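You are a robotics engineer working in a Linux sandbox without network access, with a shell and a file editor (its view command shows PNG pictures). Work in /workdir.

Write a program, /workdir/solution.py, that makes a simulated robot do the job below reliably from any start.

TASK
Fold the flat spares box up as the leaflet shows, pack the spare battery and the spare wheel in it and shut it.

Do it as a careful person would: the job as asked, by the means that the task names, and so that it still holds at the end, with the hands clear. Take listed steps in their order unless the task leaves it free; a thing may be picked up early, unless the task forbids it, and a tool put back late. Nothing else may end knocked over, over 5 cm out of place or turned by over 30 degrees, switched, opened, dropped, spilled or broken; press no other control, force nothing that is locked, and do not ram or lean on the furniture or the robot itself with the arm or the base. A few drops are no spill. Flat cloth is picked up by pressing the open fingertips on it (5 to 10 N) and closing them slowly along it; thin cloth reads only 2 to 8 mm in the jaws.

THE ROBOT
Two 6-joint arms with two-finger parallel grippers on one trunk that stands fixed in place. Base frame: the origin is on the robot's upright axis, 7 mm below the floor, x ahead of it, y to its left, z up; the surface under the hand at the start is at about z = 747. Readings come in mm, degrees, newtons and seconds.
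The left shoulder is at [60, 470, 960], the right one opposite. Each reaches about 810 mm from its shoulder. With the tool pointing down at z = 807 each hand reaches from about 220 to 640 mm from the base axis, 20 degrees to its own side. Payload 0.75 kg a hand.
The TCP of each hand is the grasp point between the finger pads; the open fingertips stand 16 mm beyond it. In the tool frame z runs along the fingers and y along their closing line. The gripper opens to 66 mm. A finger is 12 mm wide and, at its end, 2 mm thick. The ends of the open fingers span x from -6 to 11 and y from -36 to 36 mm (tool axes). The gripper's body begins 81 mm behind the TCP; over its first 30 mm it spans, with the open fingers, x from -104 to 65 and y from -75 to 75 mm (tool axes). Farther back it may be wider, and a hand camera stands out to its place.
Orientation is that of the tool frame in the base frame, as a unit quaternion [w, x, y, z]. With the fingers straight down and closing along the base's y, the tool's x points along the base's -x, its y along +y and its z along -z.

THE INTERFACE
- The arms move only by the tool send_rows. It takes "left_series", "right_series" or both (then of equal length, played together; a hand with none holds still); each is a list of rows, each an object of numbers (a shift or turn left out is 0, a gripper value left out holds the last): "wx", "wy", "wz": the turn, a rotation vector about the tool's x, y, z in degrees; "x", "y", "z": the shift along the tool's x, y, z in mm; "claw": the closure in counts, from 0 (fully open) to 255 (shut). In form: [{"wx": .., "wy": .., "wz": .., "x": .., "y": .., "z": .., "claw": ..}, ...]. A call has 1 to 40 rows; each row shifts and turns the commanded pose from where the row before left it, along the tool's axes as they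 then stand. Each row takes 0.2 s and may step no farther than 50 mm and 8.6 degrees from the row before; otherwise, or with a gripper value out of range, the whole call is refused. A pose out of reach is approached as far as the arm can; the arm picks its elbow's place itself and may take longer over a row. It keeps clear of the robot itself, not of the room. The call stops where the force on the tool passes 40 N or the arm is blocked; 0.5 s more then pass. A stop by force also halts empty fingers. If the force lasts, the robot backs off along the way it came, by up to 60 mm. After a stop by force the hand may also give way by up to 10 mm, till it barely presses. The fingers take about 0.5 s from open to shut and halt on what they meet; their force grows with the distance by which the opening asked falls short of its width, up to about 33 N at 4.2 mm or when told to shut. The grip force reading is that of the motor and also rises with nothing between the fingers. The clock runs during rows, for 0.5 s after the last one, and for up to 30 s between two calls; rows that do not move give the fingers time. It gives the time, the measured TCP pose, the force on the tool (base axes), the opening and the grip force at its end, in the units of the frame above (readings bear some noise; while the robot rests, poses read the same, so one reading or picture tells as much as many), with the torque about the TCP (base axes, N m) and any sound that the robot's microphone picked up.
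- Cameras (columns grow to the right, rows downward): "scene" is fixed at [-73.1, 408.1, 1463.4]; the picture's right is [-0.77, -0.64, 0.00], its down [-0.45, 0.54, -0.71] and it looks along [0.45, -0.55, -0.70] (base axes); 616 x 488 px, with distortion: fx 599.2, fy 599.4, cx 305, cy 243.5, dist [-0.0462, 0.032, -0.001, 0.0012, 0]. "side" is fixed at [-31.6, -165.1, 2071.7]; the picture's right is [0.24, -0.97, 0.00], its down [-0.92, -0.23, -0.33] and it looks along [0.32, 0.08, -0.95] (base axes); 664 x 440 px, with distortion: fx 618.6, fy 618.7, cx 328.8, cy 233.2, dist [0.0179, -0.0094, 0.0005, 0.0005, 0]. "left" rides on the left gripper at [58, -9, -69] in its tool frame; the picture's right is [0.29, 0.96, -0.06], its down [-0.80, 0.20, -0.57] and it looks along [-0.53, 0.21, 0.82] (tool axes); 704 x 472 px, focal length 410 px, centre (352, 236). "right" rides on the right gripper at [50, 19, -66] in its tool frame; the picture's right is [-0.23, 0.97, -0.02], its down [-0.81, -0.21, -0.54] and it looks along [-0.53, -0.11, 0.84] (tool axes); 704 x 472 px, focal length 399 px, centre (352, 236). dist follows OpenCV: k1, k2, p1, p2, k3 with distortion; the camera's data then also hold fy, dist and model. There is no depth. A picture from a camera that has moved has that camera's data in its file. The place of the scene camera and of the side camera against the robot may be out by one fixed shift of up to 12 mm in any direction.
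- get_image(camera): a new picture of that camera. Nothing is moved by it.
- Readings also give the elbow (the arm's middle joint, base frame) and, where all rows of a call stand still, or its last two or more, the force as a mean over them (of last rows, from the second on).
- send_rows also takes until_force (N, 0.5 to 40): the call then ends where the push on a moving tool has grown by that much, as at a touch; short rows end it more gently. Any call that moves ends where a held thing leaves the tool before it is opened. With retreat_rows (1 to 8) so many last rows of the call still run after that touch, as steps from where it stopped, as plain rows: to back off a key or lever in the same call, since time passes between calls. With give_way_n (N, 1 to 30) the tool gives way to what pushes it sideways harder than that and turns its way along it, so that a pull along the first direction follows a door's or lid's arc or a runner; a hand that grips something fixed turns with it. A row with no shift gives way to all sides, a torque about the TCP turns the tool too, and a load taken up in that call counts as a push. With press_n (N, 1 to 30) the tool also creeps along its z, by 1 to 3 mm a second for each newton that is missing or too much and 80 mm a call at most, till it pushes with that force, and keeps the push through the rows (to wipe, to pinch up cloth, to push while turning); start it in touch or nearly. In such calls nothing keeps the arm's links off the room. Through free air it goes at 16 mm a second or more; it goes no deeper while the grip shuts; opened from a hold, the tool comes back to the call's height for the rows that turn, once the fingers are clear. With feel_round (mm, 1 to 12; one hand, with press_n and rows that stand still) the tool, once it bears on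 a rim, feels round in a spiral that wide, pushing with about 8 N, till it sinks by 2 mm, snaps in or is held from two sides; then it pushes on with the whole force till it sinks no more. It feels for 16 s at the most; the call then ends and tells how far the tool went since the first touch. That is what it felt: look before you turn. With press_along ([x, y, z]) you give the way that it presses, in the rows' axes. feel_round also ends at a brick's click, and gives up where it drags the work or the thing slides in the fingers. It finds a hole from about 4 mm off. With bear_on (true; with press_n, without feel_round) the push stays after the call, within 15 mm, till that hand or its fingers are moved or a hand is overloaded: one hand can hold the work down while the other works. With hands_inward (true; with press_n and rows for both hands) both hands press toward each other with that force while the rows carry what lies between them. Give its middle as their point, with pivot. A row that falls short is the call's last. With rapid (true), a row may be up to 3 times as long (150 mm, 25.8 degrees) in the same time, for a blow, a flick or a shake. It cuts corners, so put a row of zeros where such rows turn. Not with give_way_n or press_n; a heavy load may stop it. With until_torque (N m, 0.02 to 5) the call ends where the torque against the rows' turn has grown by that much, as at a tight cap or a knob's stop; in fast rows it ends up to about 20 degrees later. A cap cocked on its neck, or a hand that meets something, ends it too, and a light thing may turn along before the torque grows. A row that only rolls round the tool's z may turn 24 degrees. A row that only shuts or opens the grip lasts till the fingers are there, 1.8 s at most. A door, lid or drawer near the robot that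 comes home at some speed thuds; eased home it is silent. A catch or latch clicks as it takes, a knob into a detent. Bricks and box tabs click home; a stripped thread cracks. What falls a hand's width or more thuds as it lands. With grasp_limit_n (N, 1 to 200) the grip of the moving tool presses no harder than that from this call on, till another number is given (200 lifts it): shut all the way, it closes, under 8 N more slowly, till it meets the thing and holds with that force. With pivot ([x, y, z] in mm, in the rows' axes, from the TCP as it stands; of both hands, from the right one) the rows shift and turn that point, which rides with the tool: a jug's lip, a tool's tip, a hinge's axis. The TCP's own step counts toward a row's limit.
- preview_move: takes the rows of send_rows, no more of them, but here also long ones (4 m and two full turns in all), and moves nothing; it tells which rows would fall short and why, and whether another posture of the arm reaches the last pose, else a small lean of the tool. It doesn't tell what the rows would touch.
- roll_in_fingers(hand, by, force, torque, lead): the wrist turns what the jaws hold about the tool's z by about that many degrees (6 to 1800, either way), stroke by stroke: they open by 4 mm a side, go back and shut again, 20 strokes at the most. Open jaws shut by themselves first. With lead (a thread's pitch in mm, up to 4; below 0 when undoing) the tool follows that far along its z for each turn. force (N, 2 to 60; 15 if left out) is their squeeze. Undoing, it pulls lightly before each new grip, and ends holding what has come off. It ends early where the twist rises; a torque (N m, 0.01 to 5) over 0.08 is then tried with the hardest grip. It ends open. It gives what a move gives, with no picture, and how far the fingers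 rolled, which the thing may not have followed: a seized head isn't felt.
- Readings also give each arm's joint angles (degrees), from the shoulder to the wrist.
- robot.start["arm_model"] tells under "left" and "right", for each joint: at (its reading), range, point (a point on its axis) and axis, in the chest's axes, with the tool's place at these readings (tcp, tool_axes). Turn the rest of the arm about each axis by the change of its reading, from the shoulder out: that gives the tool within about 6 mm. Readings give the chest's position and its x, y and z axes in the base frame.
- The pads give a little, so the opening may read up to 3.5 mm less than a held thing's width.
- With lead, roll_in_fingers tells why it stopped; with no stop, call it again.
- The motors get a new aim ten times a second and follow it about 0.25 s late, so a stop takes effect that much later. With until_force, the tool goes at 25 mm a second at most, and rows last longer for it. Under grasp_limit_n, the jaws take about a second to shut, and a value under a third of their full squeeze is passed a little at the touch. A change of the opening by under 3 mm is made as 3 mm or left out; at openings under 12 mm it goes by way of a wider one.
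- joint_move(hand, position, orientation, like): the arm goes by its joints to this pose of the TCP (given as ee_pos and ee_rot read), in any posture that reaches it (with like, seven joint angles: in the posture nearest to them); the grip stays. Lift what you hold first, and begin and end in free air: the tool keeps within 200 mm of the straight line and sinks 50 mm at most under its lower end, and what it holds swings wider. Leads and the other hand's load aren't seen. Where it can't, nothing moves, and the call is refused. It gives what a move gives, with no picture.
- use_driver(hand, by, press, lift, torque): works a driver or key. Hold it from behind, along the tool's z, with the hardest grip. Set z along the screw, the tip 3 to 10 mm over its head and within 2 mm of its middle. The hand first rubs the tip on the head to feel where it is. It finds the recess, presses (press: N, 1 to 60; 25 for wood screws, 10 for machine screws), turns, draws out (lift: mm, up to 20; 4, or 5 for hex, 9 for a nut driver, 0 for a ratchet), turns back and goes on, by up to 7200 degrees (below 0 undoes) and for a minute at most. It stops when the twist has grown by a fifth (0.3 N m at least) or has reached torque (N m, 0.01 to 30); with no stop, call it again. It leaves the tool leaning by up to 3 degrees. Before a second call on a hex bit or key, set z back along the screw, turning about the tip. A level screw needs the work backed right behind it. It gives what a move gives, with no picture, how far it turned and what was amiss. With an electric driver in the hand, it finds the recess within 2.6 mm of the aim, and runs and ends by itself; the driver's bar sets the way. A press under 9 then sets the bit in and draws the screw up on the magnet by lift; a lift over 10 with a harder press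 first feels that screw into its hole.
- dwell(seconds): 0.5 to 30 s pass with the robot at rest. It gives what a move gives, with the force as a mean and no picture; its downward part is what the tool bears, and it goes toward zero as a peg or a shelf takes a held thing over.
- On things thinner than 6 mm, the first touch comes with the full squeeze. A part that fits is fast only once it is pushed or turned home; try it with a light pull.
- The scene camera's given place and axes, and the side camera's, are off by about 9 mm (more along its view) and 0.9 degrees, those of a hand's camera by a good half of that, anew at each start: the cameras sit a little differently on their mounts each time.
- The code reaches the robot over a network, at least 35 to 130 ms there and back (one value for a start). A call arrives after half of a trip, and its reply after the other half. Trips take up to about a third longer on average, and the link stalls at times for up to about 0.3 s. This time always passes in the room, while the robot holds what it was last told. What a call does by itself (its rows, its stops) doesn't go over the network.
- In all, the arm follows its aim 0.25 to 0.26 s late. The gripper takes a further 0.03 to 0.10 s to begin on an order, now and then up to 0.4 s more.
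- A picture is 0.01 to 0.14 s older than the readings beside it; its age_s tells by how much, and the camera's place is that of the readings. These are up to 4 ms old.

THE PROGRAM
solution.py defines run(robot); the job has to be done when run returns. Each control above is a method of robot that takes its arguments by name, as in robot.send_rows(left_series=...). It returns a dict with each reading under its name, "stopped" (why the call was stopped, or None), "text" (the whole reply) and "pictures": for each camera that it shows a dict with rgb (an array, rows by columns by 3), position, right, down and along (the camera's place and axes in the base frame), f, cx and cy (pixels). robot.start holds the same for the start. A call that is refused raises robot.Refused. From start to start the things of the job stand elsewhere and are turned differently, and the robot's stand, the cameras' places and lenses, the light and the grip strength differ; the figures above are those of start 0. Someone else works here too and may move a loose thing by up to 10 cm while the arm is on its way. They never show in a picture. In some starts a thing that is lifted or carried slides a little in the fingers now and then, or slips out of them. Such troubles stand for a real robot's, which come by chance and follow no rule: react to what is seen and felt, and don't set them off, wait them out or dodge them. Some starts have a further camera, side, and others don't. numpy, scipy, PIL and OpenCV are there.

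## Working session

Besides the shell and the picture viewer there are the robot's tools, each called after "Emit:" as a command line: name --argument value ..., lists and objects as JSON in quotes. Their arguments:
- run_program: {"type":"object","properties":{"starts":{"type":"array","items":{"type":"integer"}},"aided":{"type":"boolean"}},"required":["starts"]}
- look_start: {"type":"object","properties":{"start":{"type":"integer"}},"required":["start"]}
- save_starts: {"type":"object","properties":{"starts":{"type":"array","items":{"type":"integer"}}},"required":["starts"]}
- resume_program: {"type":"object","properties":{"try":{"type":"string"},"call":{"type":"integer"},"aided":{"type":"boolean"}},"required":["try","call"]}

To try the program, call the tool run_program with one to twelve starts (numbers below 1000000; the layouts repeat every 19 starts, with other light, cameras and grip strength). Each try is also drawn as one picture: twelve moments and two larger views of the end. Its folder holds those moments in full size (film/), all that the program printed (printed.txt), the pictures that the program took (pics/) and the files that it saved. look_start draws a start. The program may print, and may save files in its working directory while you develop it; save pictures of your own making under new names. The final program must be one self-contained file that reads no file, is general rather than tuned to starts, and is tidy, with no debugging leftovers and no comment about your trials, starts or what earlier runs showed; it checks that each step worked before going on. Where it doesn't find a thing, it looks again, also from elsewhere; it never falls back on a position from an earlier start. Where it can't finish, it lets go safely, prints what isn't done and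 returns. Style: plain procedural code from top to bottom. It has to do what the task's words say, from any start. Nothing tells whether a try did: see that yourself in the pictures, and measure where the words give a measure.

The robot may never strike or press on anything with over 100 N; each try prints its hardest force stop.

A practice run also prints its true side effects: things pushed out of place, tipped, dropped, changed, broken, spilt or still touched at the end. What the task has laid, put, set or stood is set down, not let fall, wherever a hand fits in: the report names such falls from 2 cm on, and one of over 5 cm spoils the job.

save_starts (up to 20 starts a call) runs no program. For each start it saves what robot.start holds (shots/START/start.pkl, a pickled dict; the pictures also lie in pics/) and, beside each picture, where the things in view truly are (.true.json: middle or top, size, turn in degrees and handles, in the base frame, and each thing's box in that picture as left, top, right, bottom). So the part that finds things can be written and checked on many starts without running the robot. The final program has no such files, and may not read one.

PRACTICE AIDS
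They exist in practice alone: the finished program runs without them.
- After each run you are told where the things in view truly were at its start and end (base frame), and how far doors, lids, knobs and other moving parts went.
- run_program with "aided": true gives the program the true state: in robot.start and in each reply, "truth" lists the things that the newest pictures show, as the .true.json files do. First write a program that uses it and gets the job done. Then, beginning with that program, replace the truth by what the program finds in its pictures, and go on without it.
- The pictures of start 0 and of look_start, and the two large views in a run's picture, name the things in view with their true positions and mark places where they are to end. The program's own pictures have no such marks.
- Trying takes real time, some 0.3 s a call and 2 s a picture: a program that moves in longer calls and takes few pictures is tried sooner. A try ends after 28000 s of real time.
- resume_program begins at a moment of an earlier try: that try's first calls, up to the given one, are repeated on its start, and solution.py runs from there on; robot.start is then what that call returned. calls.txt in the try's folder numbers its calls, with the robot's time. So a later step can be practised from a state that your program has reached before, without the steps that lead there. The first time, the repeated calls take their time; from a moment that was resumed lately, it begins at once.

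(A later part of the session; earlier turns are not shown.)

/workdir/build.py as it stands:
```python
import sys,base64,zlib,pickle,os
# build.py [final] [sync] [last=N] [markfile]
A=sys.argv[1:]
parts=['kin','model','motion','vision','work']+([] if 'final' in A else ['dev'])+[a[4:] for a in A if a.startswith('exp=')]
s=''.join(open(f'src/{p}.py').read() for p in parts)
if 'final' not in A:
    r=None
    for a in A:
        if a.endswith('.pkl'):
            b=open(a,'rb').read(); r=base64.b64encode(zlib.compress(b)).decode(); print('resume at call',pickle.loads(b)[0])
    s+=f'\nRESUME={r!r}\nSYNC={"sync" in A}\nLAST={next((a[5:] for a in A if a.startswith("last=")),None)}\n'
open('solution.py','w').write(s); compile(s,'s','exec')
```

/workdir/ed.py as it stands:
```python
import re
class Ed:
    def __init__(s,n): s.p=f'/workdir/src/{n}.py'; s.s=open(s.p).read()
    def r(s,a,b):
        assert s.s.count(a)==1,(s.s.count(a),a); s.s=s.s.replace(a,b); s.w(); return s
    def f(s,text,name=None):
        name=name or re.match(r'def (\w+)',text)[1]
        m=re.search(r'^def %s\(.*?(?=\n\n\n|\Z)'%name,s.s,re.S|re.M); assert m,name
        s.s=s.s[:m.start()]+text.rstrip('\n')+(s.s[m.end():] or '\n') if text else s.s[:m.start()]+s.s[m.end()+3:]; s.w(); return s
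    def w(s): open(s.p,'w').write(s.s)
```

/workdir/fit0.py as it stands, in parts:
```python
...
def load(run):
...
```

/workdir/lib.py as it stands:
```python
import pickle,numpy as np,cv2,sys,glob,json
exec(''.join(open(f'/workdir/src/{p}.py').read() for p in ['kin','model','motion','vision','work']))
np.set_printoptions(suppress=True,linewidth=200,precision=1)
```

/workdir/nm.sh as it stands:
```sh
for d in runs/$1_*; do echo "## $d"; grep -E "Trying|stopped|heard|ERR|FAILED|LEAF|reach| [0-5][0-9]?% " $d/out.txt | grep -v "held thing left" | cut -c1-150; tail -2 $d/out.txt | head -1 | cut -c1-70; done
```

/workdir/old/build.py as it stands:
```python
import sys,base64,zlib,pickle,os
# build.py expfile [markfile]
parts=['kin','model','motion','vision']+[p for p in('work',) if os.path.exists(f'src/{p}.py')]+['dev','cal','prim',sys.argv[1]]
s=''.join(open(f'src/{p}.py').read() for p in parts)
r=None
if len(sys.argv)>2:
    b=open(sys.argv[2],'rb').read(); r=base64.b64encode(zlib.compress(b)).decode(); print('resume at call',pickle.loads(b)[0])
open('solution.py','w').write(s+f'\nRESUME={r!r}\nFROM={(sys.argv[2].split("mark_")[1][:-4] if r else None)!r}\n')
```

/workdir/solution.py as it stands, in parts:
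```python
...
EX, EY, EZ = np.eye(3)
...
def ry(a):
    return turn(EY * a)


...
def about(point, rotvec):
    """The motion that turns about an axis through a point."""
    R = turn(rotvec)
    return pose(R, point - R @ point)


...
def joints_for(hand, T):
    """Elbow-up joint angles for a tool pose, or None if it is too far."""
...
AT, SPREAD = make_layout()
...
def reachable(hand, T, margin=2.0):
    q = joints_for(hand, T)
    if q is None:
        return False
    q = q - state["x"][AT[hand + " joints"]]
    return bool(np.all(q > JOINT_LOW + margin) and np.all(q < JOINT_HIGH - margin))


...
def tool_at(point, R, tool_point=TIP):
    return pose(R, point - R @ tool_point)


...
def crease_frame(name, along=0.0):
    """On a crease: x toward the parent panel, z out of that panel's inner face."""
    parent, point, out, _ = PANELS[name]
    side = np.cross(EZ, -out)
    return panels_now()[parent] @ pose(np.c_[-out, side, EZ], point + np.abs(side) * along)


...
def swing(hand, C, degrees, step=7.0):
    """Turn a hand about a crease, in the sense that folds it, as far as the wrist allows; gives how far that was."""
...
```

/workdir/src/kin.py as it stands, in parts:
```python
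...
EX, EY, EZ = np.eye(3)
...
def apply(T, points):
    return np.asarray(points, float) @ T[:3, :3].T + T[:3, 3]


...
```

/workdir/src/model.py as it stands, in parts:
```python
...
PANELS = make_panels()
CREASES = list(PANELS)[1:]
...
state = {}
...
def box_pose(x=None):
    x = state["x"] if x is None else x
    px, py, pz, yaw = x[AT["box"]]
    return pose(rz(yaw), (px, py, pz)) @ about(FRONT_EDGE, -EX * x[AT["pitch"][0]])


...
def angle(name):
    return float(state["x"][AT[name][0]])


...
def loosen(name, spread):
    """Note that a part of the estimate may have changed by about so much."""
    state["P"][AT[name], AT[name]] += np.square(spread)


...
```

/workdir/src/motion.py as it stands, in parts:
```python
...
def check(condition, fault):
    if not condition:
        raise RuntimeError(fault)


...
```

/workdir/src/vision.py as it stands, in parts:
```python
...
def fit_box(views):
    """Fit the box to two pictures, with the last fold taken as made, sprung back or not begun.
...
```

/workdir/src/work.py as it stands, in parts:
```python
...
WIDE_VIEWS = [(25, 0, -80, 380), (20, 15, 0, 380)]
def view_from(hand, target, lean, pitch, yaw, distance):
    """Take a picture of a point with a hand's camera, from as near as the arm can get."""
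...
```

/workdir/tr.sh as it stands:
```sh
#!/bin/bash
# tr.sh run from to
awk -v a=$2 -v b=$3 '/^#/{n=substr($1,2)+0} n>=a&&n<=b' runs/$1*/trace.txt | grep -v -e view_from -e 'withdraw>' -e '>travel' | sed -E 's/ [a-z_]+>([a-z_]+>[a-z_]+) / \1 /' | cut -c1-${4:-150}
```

Emit:
resume_program --try "071_start57" --call 660 --aided true

```text
start 57: the program ran to its end; ended at 1782 s after 172 calls; force stops 0; side effects: none; picture: runs/072_start57/film.png
truly, at the start (base frame, mm): flat spares box middle [379.0, -110.0, 748.0], turned 171.0 degrees; spare battery middle [469.0, 117.0, 756.0], turned -18.0 degrees; flat spares box inside top [378.0, -112.0, 750.0], turned 171.0 degrees; spare wheel middle [322.0, 185.0, 756.0], turned -71.0 degrees; flat spares box inner wall middle [407.0, 63.0, 748.0], turned to 0.0 degrees (shut 90.0, open 0.0); flat spares box right front ear middle [285.0, 29.0, 748.0], turned to -0.0 degrees (shut 90.0, open 0.0); flat spares box wall top middle [403.0, 36.0, 748.0], turned to -0.0 degrees (shut 90.0, open 0.0); flat spares box front wall middle [398.0, 9.0, 748.0], turned to -0.0 degrees (shut 90.0, open 0.0); flat spares box right side middle [265.0, -91.0, 748.0], turned to 0.0 degrees (shut 90.0, open 0.0); flat spares box right back ear middle [245.0, -210.0, 748.0], turned to 0.0 degrees (shut 90.0, open 0.0); flat spares box left front ear middle [513.0, -8.0, 748.0], turned to -0.0 degrees (shut 90.0, open 0.0); flat spares box back wall middle [359.0, -229.0, 748.0], turned to -0.0 degrees (shut 90.0, open 0.0); flat spares box right lid wing middle [236.0, -329.0, 748.0], turned to 0.0 degrees (shut 90.0, open 0.0); flat spares box left side middle [493.0, -129.0, 748.0], turned to 0.0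 degrees (shut 90.0, open 0.0); flat spares box lid middle [340.0, -343.0, 748.0], turned to 0.0 degrees (shut 90.0, open 0.0); flat spares box left back ear middle [473.0, -248.0, 748.0], turned to 0.0 degrees (shut 90.0, open 0.0)
truly, at the end (base frame, mm): flat spares box middle [359.0, 105.0, 748.0], turned -179.0 degrees; spare battery middle [383.0, 127.0, 759.0], turned 1.0 degrees; spare wheel middle [330.0, 70.0, 759.0], turned -70.0 degrees; flat spares box wall top middle [357.0, 198.0, 796.0], turned to 90.4 degrees (shut 90.0, open 0.0); spares box leaflet middle [593.0, -300.0, 879.0], turned -97.0 degrees; flat spares box front wall middle [357.0, 202.0, 772.0], turned to 89.4 degrees (shut 90.0, open 0.0); flat spares box inner wall middle [357.0, 195.0, 773.0], turned to 88.7 degrees (shut 90.0, open 0.0); flat spares box right front ear middle [295.0, 197.0, 773.0], turned to 89.6 degrees (shut 90.0, open 0.0); flat spares box lid flap middle [357.0, 190.0, 776.0], turned to 86.9 degrees (shut 90.0, open 0.0); flat spares box left front ear middle [419.0, 199.0, 772.0], turned to 89.6 degrees (shut 90.0, open 0.0); flat spares box lid middle [359.0, 98.0, 796.0], turned to 92.8 degrees (shut 90.0, open 0.0); flat spares box right lid wing middle [272.0, 100.0, 777.0], turned to 90.8 degrees (shut 90.0, open 0.0); flat spares box right side middle [267.0, 103.0, 772.0], turned to 89.6 degrees (shut 90.0, open 0.0); flat spares box left lid wing middle [445.0, 102.0, 777.0], turned to 92.5 degrees (shut 90.0, open 0.0); flat spares box left side middle [450.0, 106.0, 772.0], turned to 89.8 degrees (shut 90.0, open 0.0)
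truly, parts that move: flat spares box inner wall turns from 90 (shut) to 0 (open) degrees: 0 at the start, 0 to 109.1 on the way, 88.7 at the end; flat spares box right front ear turns from 90 (shut) to 0 (open) degrees: -0 at the start, -43.2 to 143.4 on the way, 89.6 at the end; flat spares box wall top turns from 90 (shut) to 0 (open) degrees: -0 at the start, -0 to 97.7 on the way, 90.4 at the end; flat spares box front wall turns from 90 (shut) to 0 (open) degrees: -0 at the start, -0.3 to 90.5 on the way, 89.4 at the end; flat spares box right side turns from 90 (shut) to 0 (open) degrees: 0 at the start, -3.2 to 150.3 on the way, 89.6 at the end; flat spares box right back ear turns from 90 (shut) to 0 (open) degrees: 0 at the start, -43.5 to 153.6 on the way, 90.3 at the end; flat spares box left front ear turns from 90 (shut) to 0 (open) degrees: -0 at the start, -45.6 to 156.1 on the way, 89.6 at the end; flat spares box back wall turns from 90 (shut) to 0 (open) degrees: -0 at the start, -7.8 to 90.6 on the way, 87.5 at the end
```

```bash
cd /workdir && cut -c1-150 runs/072_start57/out.txt
```

```text
== 16 square the far wing #660 t1418
 #664 74% (350,97,1)
 #692 84% (349,100,0) fw=91(92)
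== 17 raise the back wall #692 t1487
 #698 80% (352,100,0) nfe=97(90) ffe=99(90)
 #704 69% (351,101,0) nfe=96(90) ffe=97(90)
 #726 82% (355,96,0) back=40 lid=2 nfe=96(90) ffe=97(90)
== 18 pack the battery #726 t1573
 #732 69% (355,97,0) nfe=96(90) ffe=97(90)
== 19 pack the wheel #748 t1614
 #754 72% (355,97,0) nfe=96(90) ffe=97(90)
== 20 shut the lid #775 t1655
 #781 71% (355,97,0) flap=65 nfe=96(90) ffe=96(90)
 #787 63% (354,98,0) flap=65 nfe=96(90) ffe=96(90)
 #826 76% (356,101,0) back=91 lid=90(93) flap=97(87) nfe=96(90) ffe=96(90)
DONE #826 t1766
```

```bash
cd /workdir && cat > src/exp2.py <<'E'

real_begin = begin
def begin(robot):
    real_begin(robot); state['attempts'].append('finding'); state['fixed'] = []
def look(hand, panel):
    loosen("box", [8, 8, 0, 2])
    for name in CREASES[3:]:
        loosen(name, 1.2 if abs(angle(name)) > 8 else 0.3)
    target = apply(box_pose(), PANELS[panel][1] * (0.5, 0.85, 0) + 20 * EZ)
    loosen("box", [35, 35, 0, 8])
    for name in CREASES:
        loosen(name, abs(angle(name)) / 12)
    check(fit_box([view_from(hand, target, *way) for way in WIDE_VIEWS]), 'wide look failed')
E
python3 build.py exp=exp2
```

```text
(no output)
```

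Emit:
run_program --starts '[56,49]' --aided true

```text
start 56: the program ran to its end; ended at 2284 s after 839 calls; force stops 0; side effects: none; picture: runs/073_start56/film.png
truly, at the start (base frame, mm): flat spares box middle [296.0, -127.0, 736.0], turned -165.0 degrees; spare battery middle [380.0, 94.0, 744.0], turned 1.0 degrees; flat spares box inside top [296.0, -129.0, 737.0], turned -165.0 degrees; spare wheel middle [256.0, 103.0, 744.0], turned -113.0 degrees; flat spares box back wall middle [327.0, -244.0, 736.0], turned to -0.0 degrees (shut 90.0, open 0.0); flat spares box left back ear middle [438.0, -214.0, 736.0], turned to 0.0 degrees (shut 90.0, open 0.0); flat spares box lid middle [356.0, -356.0, 736.0], turned to 0.0 degrees (shut 90.0, open 0.0); flat spares box left lid wing middle [460.0, -331.0, 736.0], turned to 0.0 degrees (shut 90.0, open 0.0); flat spares box inner wall middle [251.0, 42.0, 736.0], turned to 0.0 degrees (shut 90.0, open 0.0); flat spares box wall top middle [258.0, 16.0, 736.0], turned to -0.0 degrees (shut 90.0, open 0.0); flat spares box right back ear middle [215.0, -273.0, 736.0], turned to 0.0 degrees (shut 90.0, open 0.0); flat spares box front wall middle [265.0, -11.0, 736.0], turned to -0.0 degrees (shut 90.0, open 0.0); flat spares box right lid wing middle [255.0, -386.0, 736.0], turned to 0.0 degrees (shut 90.0, open 0.0); flat spares box left side middle [407.0, -97.0, 736.0], turned to 0.0 degrees (shut 90.0, open 0.0); flat spares box left front ear middle [376.0, 21.0, 736.0], turned to -0.0 degrees (shut 90.0, open 0.0); flat spares box lid flap middle [385.0, -463.0, 736.0], turned to 0.0 degrees (shut 90.0, open 0.0)
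truly, at the end (base frame, mm): flat spares box middle [355.0, 108.0, 736.0], turned -179.0 degrees; spare battery middle [379.0, 127.0, 747.0], turned 1.0 degrees; flat spares box inside top [355.0, 106.0, 737.0], turned -179.0 degrees; flat spares box wall top middle [354.0, 201.0, 784.0], turned to 85.1 degrees (shut 90.0, open 0.0); flat spares box front wall middle [354.0, 204.0, 760.0], turned to 89.4 degrees (shut 90.0, open 0.0); flat spares box lid flap middle [354.0, 193.0, 764.0], turned to 89.0 degrees (shut 90.0, open 0.0); flat spares box inner wall middle [354.0, 197.0, 761.0], turned to 94.1 degrees (shut 90.0, open 0.0); flat spares box left front ear middle [416.0, 202.0, 760.0], turned to 89.6 degrees (shut 90.0, open 0.0); flat spares box lid middle [355.0, 102.0, 784.0], turned to 91.0 degrees (shut 90.0, open 0.0); flat spares box right lid wing middle [269.0, 104.0, 765.0], turned to 90.8 degrees (shut 90.0, open 0.0); flat spares box right side middle [263.0, 106.0, 760.0], turned to 89.2 degrees (shut 90.0, open 0.0); flat spares box left lid wing middle [441.0, 106.0, 765.0], turned to 95.1 degrees (shut 90.0, open 0.0); flat spares box left side middle [447.0, 109.0, 760.0], turned to 89.1 degrees (shut 90.0, open 0.0)
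truly, parts that move: flat spares box back wall turns from 90 (shut) to 0 (open) degrees: -0 at the start, -10.8 to 90.6 on the way, 89.1 at the end; flat spares box left back ear turns from 90 (shut) to 0 (open) degrees: 0 at the start, -58.2 to 153.9 on the way, 89.5 at the end; flat spares box lid turns from 90 (shut) to 0 (open) degrees: 0 at the start, -4.8 to 91 on the way, 91 at the end; flat spares box left lid wing turns from 90 (shut) to 0 (open) degrees: 0 at the start, 0 to 159.8 on the way, 95.1 at the end; flat spares box inner wall turns from 90 (shut) to 0 (open) degrees: 0 at the start, 0 to 109.3 on the way, 94.1 at the end; flat spares box wall top turns from 90 (shut) to 0 (open) degrees: -0 at the start, -0.1 to 97.5 on the way, 85.1 at the end; flat spares box right back ear turns from 90 (shut) to 0 (open) degrees: 0 at the start, -43 to 155.3 on the way, 90.5 at the end; flat spares box front wall turns from 90 (shut) to 0 (open) degrees: -0 at the start, -0.3 to 90.5 on the way, 89.4 at the end

start 49: the program ran to its end; ended at 2135 s after 787 calls; force stops 0; side effects: none; picture: runs/073_start49/film.png
truly, at the start (base frame, mm): flat spares box middle [382.0, -166.0, 739.0], turned 161.0 degrees; spare battery middle [463.0, 76.0, 747.0], turned -10.0 degrees; flat spares box inside top [381.0, -168.0, 740.0], turned 161.0 degrees; spare wheel middle [324.0, 148.0, 747.0], turned -58.0 degrees; flat spares box back wall middle [342.0, -280.0, 739.0], turned to -0.0 degrees (shut 90.0, open 0.0); flat spares box right back ear middle [233.0, -241.0, 739.0], turned to 0.0 degrees (shut 90.0, open 0.0); flat spares box right side middle [273.0, -128.0, 739.0], turned to 0.0 degrees (shut 90.0, open 0.0);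 flat spares box left back ear middle [451.0, -318.0, 739.0], turned to 0.0 degrees (shut 90.0, open 0.0); flat spares box left side middle [491.0, -205.0, 739.0], turned to 0.0 degrees (shut 90.0, open 0.0); flat spares box lid middle [303.0, -389.0, 739.0], turned to 0.0 degrees (shut 90.0, open 0.0); flat spares box right front ear middle [313.0, -13.0, 739.0], turned to -0.0 degrees (shut 90.0, open 0.0); flat spares box front wall middle [422.0, -53.0, 739.0], turned to -0.0 degrees (shut 90.0, open 0.0); flat spares box right lid wing middle [202.0, -357.0, 739.0], turned to 0.0 degrees (shut 90.0, open 0.0); flat spares box wall top middle [431.0, -27.0, 739.0], turned to -0.0 degrees (shut 90.0, open 0.0); flat spares box left lid wing middle [402.0, -427.0, 739.0], turned to 0.0 degrees (shut 90.0, open 0.0); flat spares box left front ear middle [531.0, -89.0, 739.0], turned to -0.0 degrees (shut 90.0, open 0.0)
truly, at the end (base frame, mm): flat spares box middle [354.0, 97.0, 739.0], turned 180.0 degrees; spare battery middle [375.0, 117.0, 750.0], turned 0.0 degrees; flat spares box inside top [354.0, 96.0, 740.0], turned 180.0 degrees; spare wheel middle [322.0, 60.0, 750.0], turned -57.0 degrees; flat spares box wall top middle [355.0, 191.0, 787.0], turned to 86.8 degrees (shut 90.0, open 0.0); flat spares box front wall middle [355.0, 194.0, 763.0], turned to 89.4 degrees (shut 90.0, open 0.0); flat spares box lid flap middle [355.0, 184.0, 767.0], turned to 89.1 degrees (shut 90.0, open 0.0); flat spares box inner wall middle [355.0, 187.0, 764.0], turned to 92.3 degrees (shut 90.0, open 0.0); flat spares box right front ear middle [292.0, 191.0, 763.0], turned to 89.6 degrees (shut 90.0, open 0.0); flat spares box left front ear middle [417.0, 191.0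, 763.0], turned to 89.6 degrees (shut 90.0, open 0.0); flat spares box lid middle [354.0, 92.0, 787.0], turned to 90.9 degrees (shut 90.0, open 0.0); flat spares box right lid wing middle [267.0, 96.0, 768.0], turned to 91.2 degrees (shut 90.0, open 0.0); flat spares box right side middle [262.0, 98.0, 763.0], turned to 89.2 degrees (shut 90.0, open 0.0); flat spares box left lid wing middle [440.0, 95.0, 768.0], turned to 92.2 degrees (shut 90.0, open 0.0); flat spares box left side middle [446.0, 97.0, 763.0], turned to 89.2 degrees (shut 90.0, open 0.0)
truly, parts that move: flat spares box back wall turns from 90 (shut) to 0 (open) degrees: -0 at the start, -6.6 to 90.5 on the way, 89.2 at the end; flat spares box right back ear turns from 90 (shut) to 0 (open) degrees: 0 at the start, -44.3 to 155.8 on the way, 90.2 at the end; flat spares box right side turns from 90 (shut) to 0 (open) degrees: 0 at the start, -1.7 to 150.5 on the way, 89.2 at the end; flat spares box left back ear turns from 90 (shut) to 0 (open) degrees: 0 at the start, -58.1 to 153.5 on the way, 89.5 at the end; flat spares box left side turns from 90 (shut) to 0 (open) degrees: 0 at the start, -1.8 to 154.6 on the way, 89.2 at the end; flat spares box lid turns from 90 (shut) to 0 (open) degrees: 0 at the start, -4.8 to 90.9 on the way, 90.9 at the end; flat spares box right front ear turns from 90 (shut) to 0 (open) degrees: -0 at the start, -44.1 to 143.6 on the way, 89.6 at the end; flat spares box front wall turns from 90 (shut) to 0 (open) degrees: -0 at the start, -0 to 90.5 on the way, 89.4 at the end
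```

```bash
cd /workdir && ./nm.sh 073; grep bias runs/073*/out.txt; python3 - <<'E'
import re,glob
for f in glob.glob('/workdir/runs/073_*/out.txt'):
    o=[]
    for l in open(f):
        m=re.match(r' #(\d+) (\d+)%',l)
        if l.startswith('=='): o.append('@'+l.split()[1])
        if m: o+= [m[2]]+['%s=%s(%s)'%t for t in re.findall(r'(\w+)=(-?\d+)\((-?\d+)\)',l) if abs(int(t[1])-int(t[2]))>3 and t[0] not in('nfe','ffe')]
    print(' '.join(o))
E
```

```text
## runs/073_start49
 #235 58% (346,8,-1) ns=80(82) fs=80(82)
   #413 ['lock_front', 'seat_tabs'] heard: click, click
 #570 77% (358,-3,0) ERR(-2,-5,0) front=91 flap=64 ns=84(89) nfe=78(90) nbe=84(90) nw=78(80) fs=98(89) ffe=97(90) fbe=93(90) fw=80
 #646 61% (350,98,0) ERR(-5,-2,0) front=90 flap=64 ns=93 nfe=78(90) nbe=93(90) nw=89(91) fs=90 ffe=95(90) fbe=91 fw=91(92)
 #652 67% (350,99,0) ERR(-5,-1,1) front=91(89) flap=67(65) ns=89 nfe=105(90) nbe=87(90) nw=88(91) fs=87(89) ffe=101(90) fbe=88(90) fw=90
 #658 61% (350,98,0) ERR(-4,-1,0) front=83(89) flap=66 ns=89 nfe=108(90) nbe=90 nw=88(91) fs=87(89) ffe=101(90) fbe=87(90) fw=91(92)
 #683 70% (355,94,0) ERR(-4,-2,0) front=94(89) back=39 lid=2 flap=63(65) ns=89 nfe=108(90) nbe=92(90) nw=89(91) fs=87(89) ffe=100 fbe=91 fw=90(92)
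 #689 66% (355,95,0) ERR(-4,-1,0) front=86(89) back=39 flap=63(65) ns=89 nfe=112(90) nbe=91 nw=91 fs=87(89) ffe=99(90) fbe=88(90) fw=90
 #715 57% (355,95,0) front=96(89) back=40 flap=63(65) ns=89 nfe=112(90) nbe=91 nw=90 fs=87(89) ffe=97(90) fbe=78(90) fw=90
 #739 65% (354,95,0) ERR(-5,-2,0) front=97(89) back=39 flap=63(65) ns=89 nfe=115(90) nbe=91 nw=92 fs=87(89) ffe=81(90) fbe=92(90) fw=90
 #745 71% (355,89,0) ERR(-4,-7,0) front=79(89) back=39 flap=63(65) ns=89 nfe=115(90) nbe=98(90) nw=92 fs=87(89) ffe=86(90) fbe=92(90) fw=90
 #783 61% (356,106,1) front=101(89) back=88 lid=93(91) flap=95(89) ns=
## runs/073_start56
Trying to clear a place for folding: the left hand has no hold of the wheel.
   #356 ['turn_ear_in', 'swing'] left hand out of reach, approached as far as the arm can: row 22 (row 22: joint 6 at its end (1 is at the shoulder); 
Trying to fold the near front ear: the left hand fell short.
   #460 ['lock_front', 'seat_tabs'] heard: click, click
 #835 64% (357,101,0) front=89 back=92 lid=89(91) flap=69(89) ns=89 nf
runs/073_start49/out.txt:bias [ 4.8  5.9 -0.8  0.5]
runs/073_start56/out.txt:bias [-1.3 -3.5  0.1 -0.9]
@0 @1 @2 91 94 93 93 93 @3 88 90 90 81 76 @4 @5 84 82 88 @6 89 72 @7 94 88 @8 76 80 @9 86 79 78 77 @10 83 78 81 front=80(90) @11 88 89 @12 83 84 @13 84 83 @14 84 fs=93(89) fbe=95(89) 77 fs=94(89) fbe=96(89) @15 81 flap=60(65) 81 flap=57(65) @16 81 flap=56(65) 72 flap=54(65) @17 69 78 82 flap=61(65) @18 73 flap=61(65) @19 74 flap=61(65) @20 77 flap=61(65) 78 flap=61(65) 64 flap=69(89) nw=85(91)
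@0 @1 @2 94 96 97 94 91 @3 85 72 63 70 70 @4 @5 62 58 77 @6 87 81 @7 83 82 @8 75 79 @9 76 82 80 84 @10 85 82 89 @11 82 86 @12 73 front=84(90) ns=93(89) 75 @13 78 70 @14 78 front=94(90) nbe=79(90) fs=96(89) 77 ns=84(89) nbe=84(90) fs=98(89) @15 68 72 flap=58(65) @16 77 flap=58(65) 61 @17 67 61 front=83(89) 70 front=94(89) @18 66 @19 57 front=96(89) fbe=78(90) @20 65 front=97(89) 71 front=79(89) nbe=98(90) 61 front=101(89) flap=95(89) nbe=97(90) fw=77(92)
```

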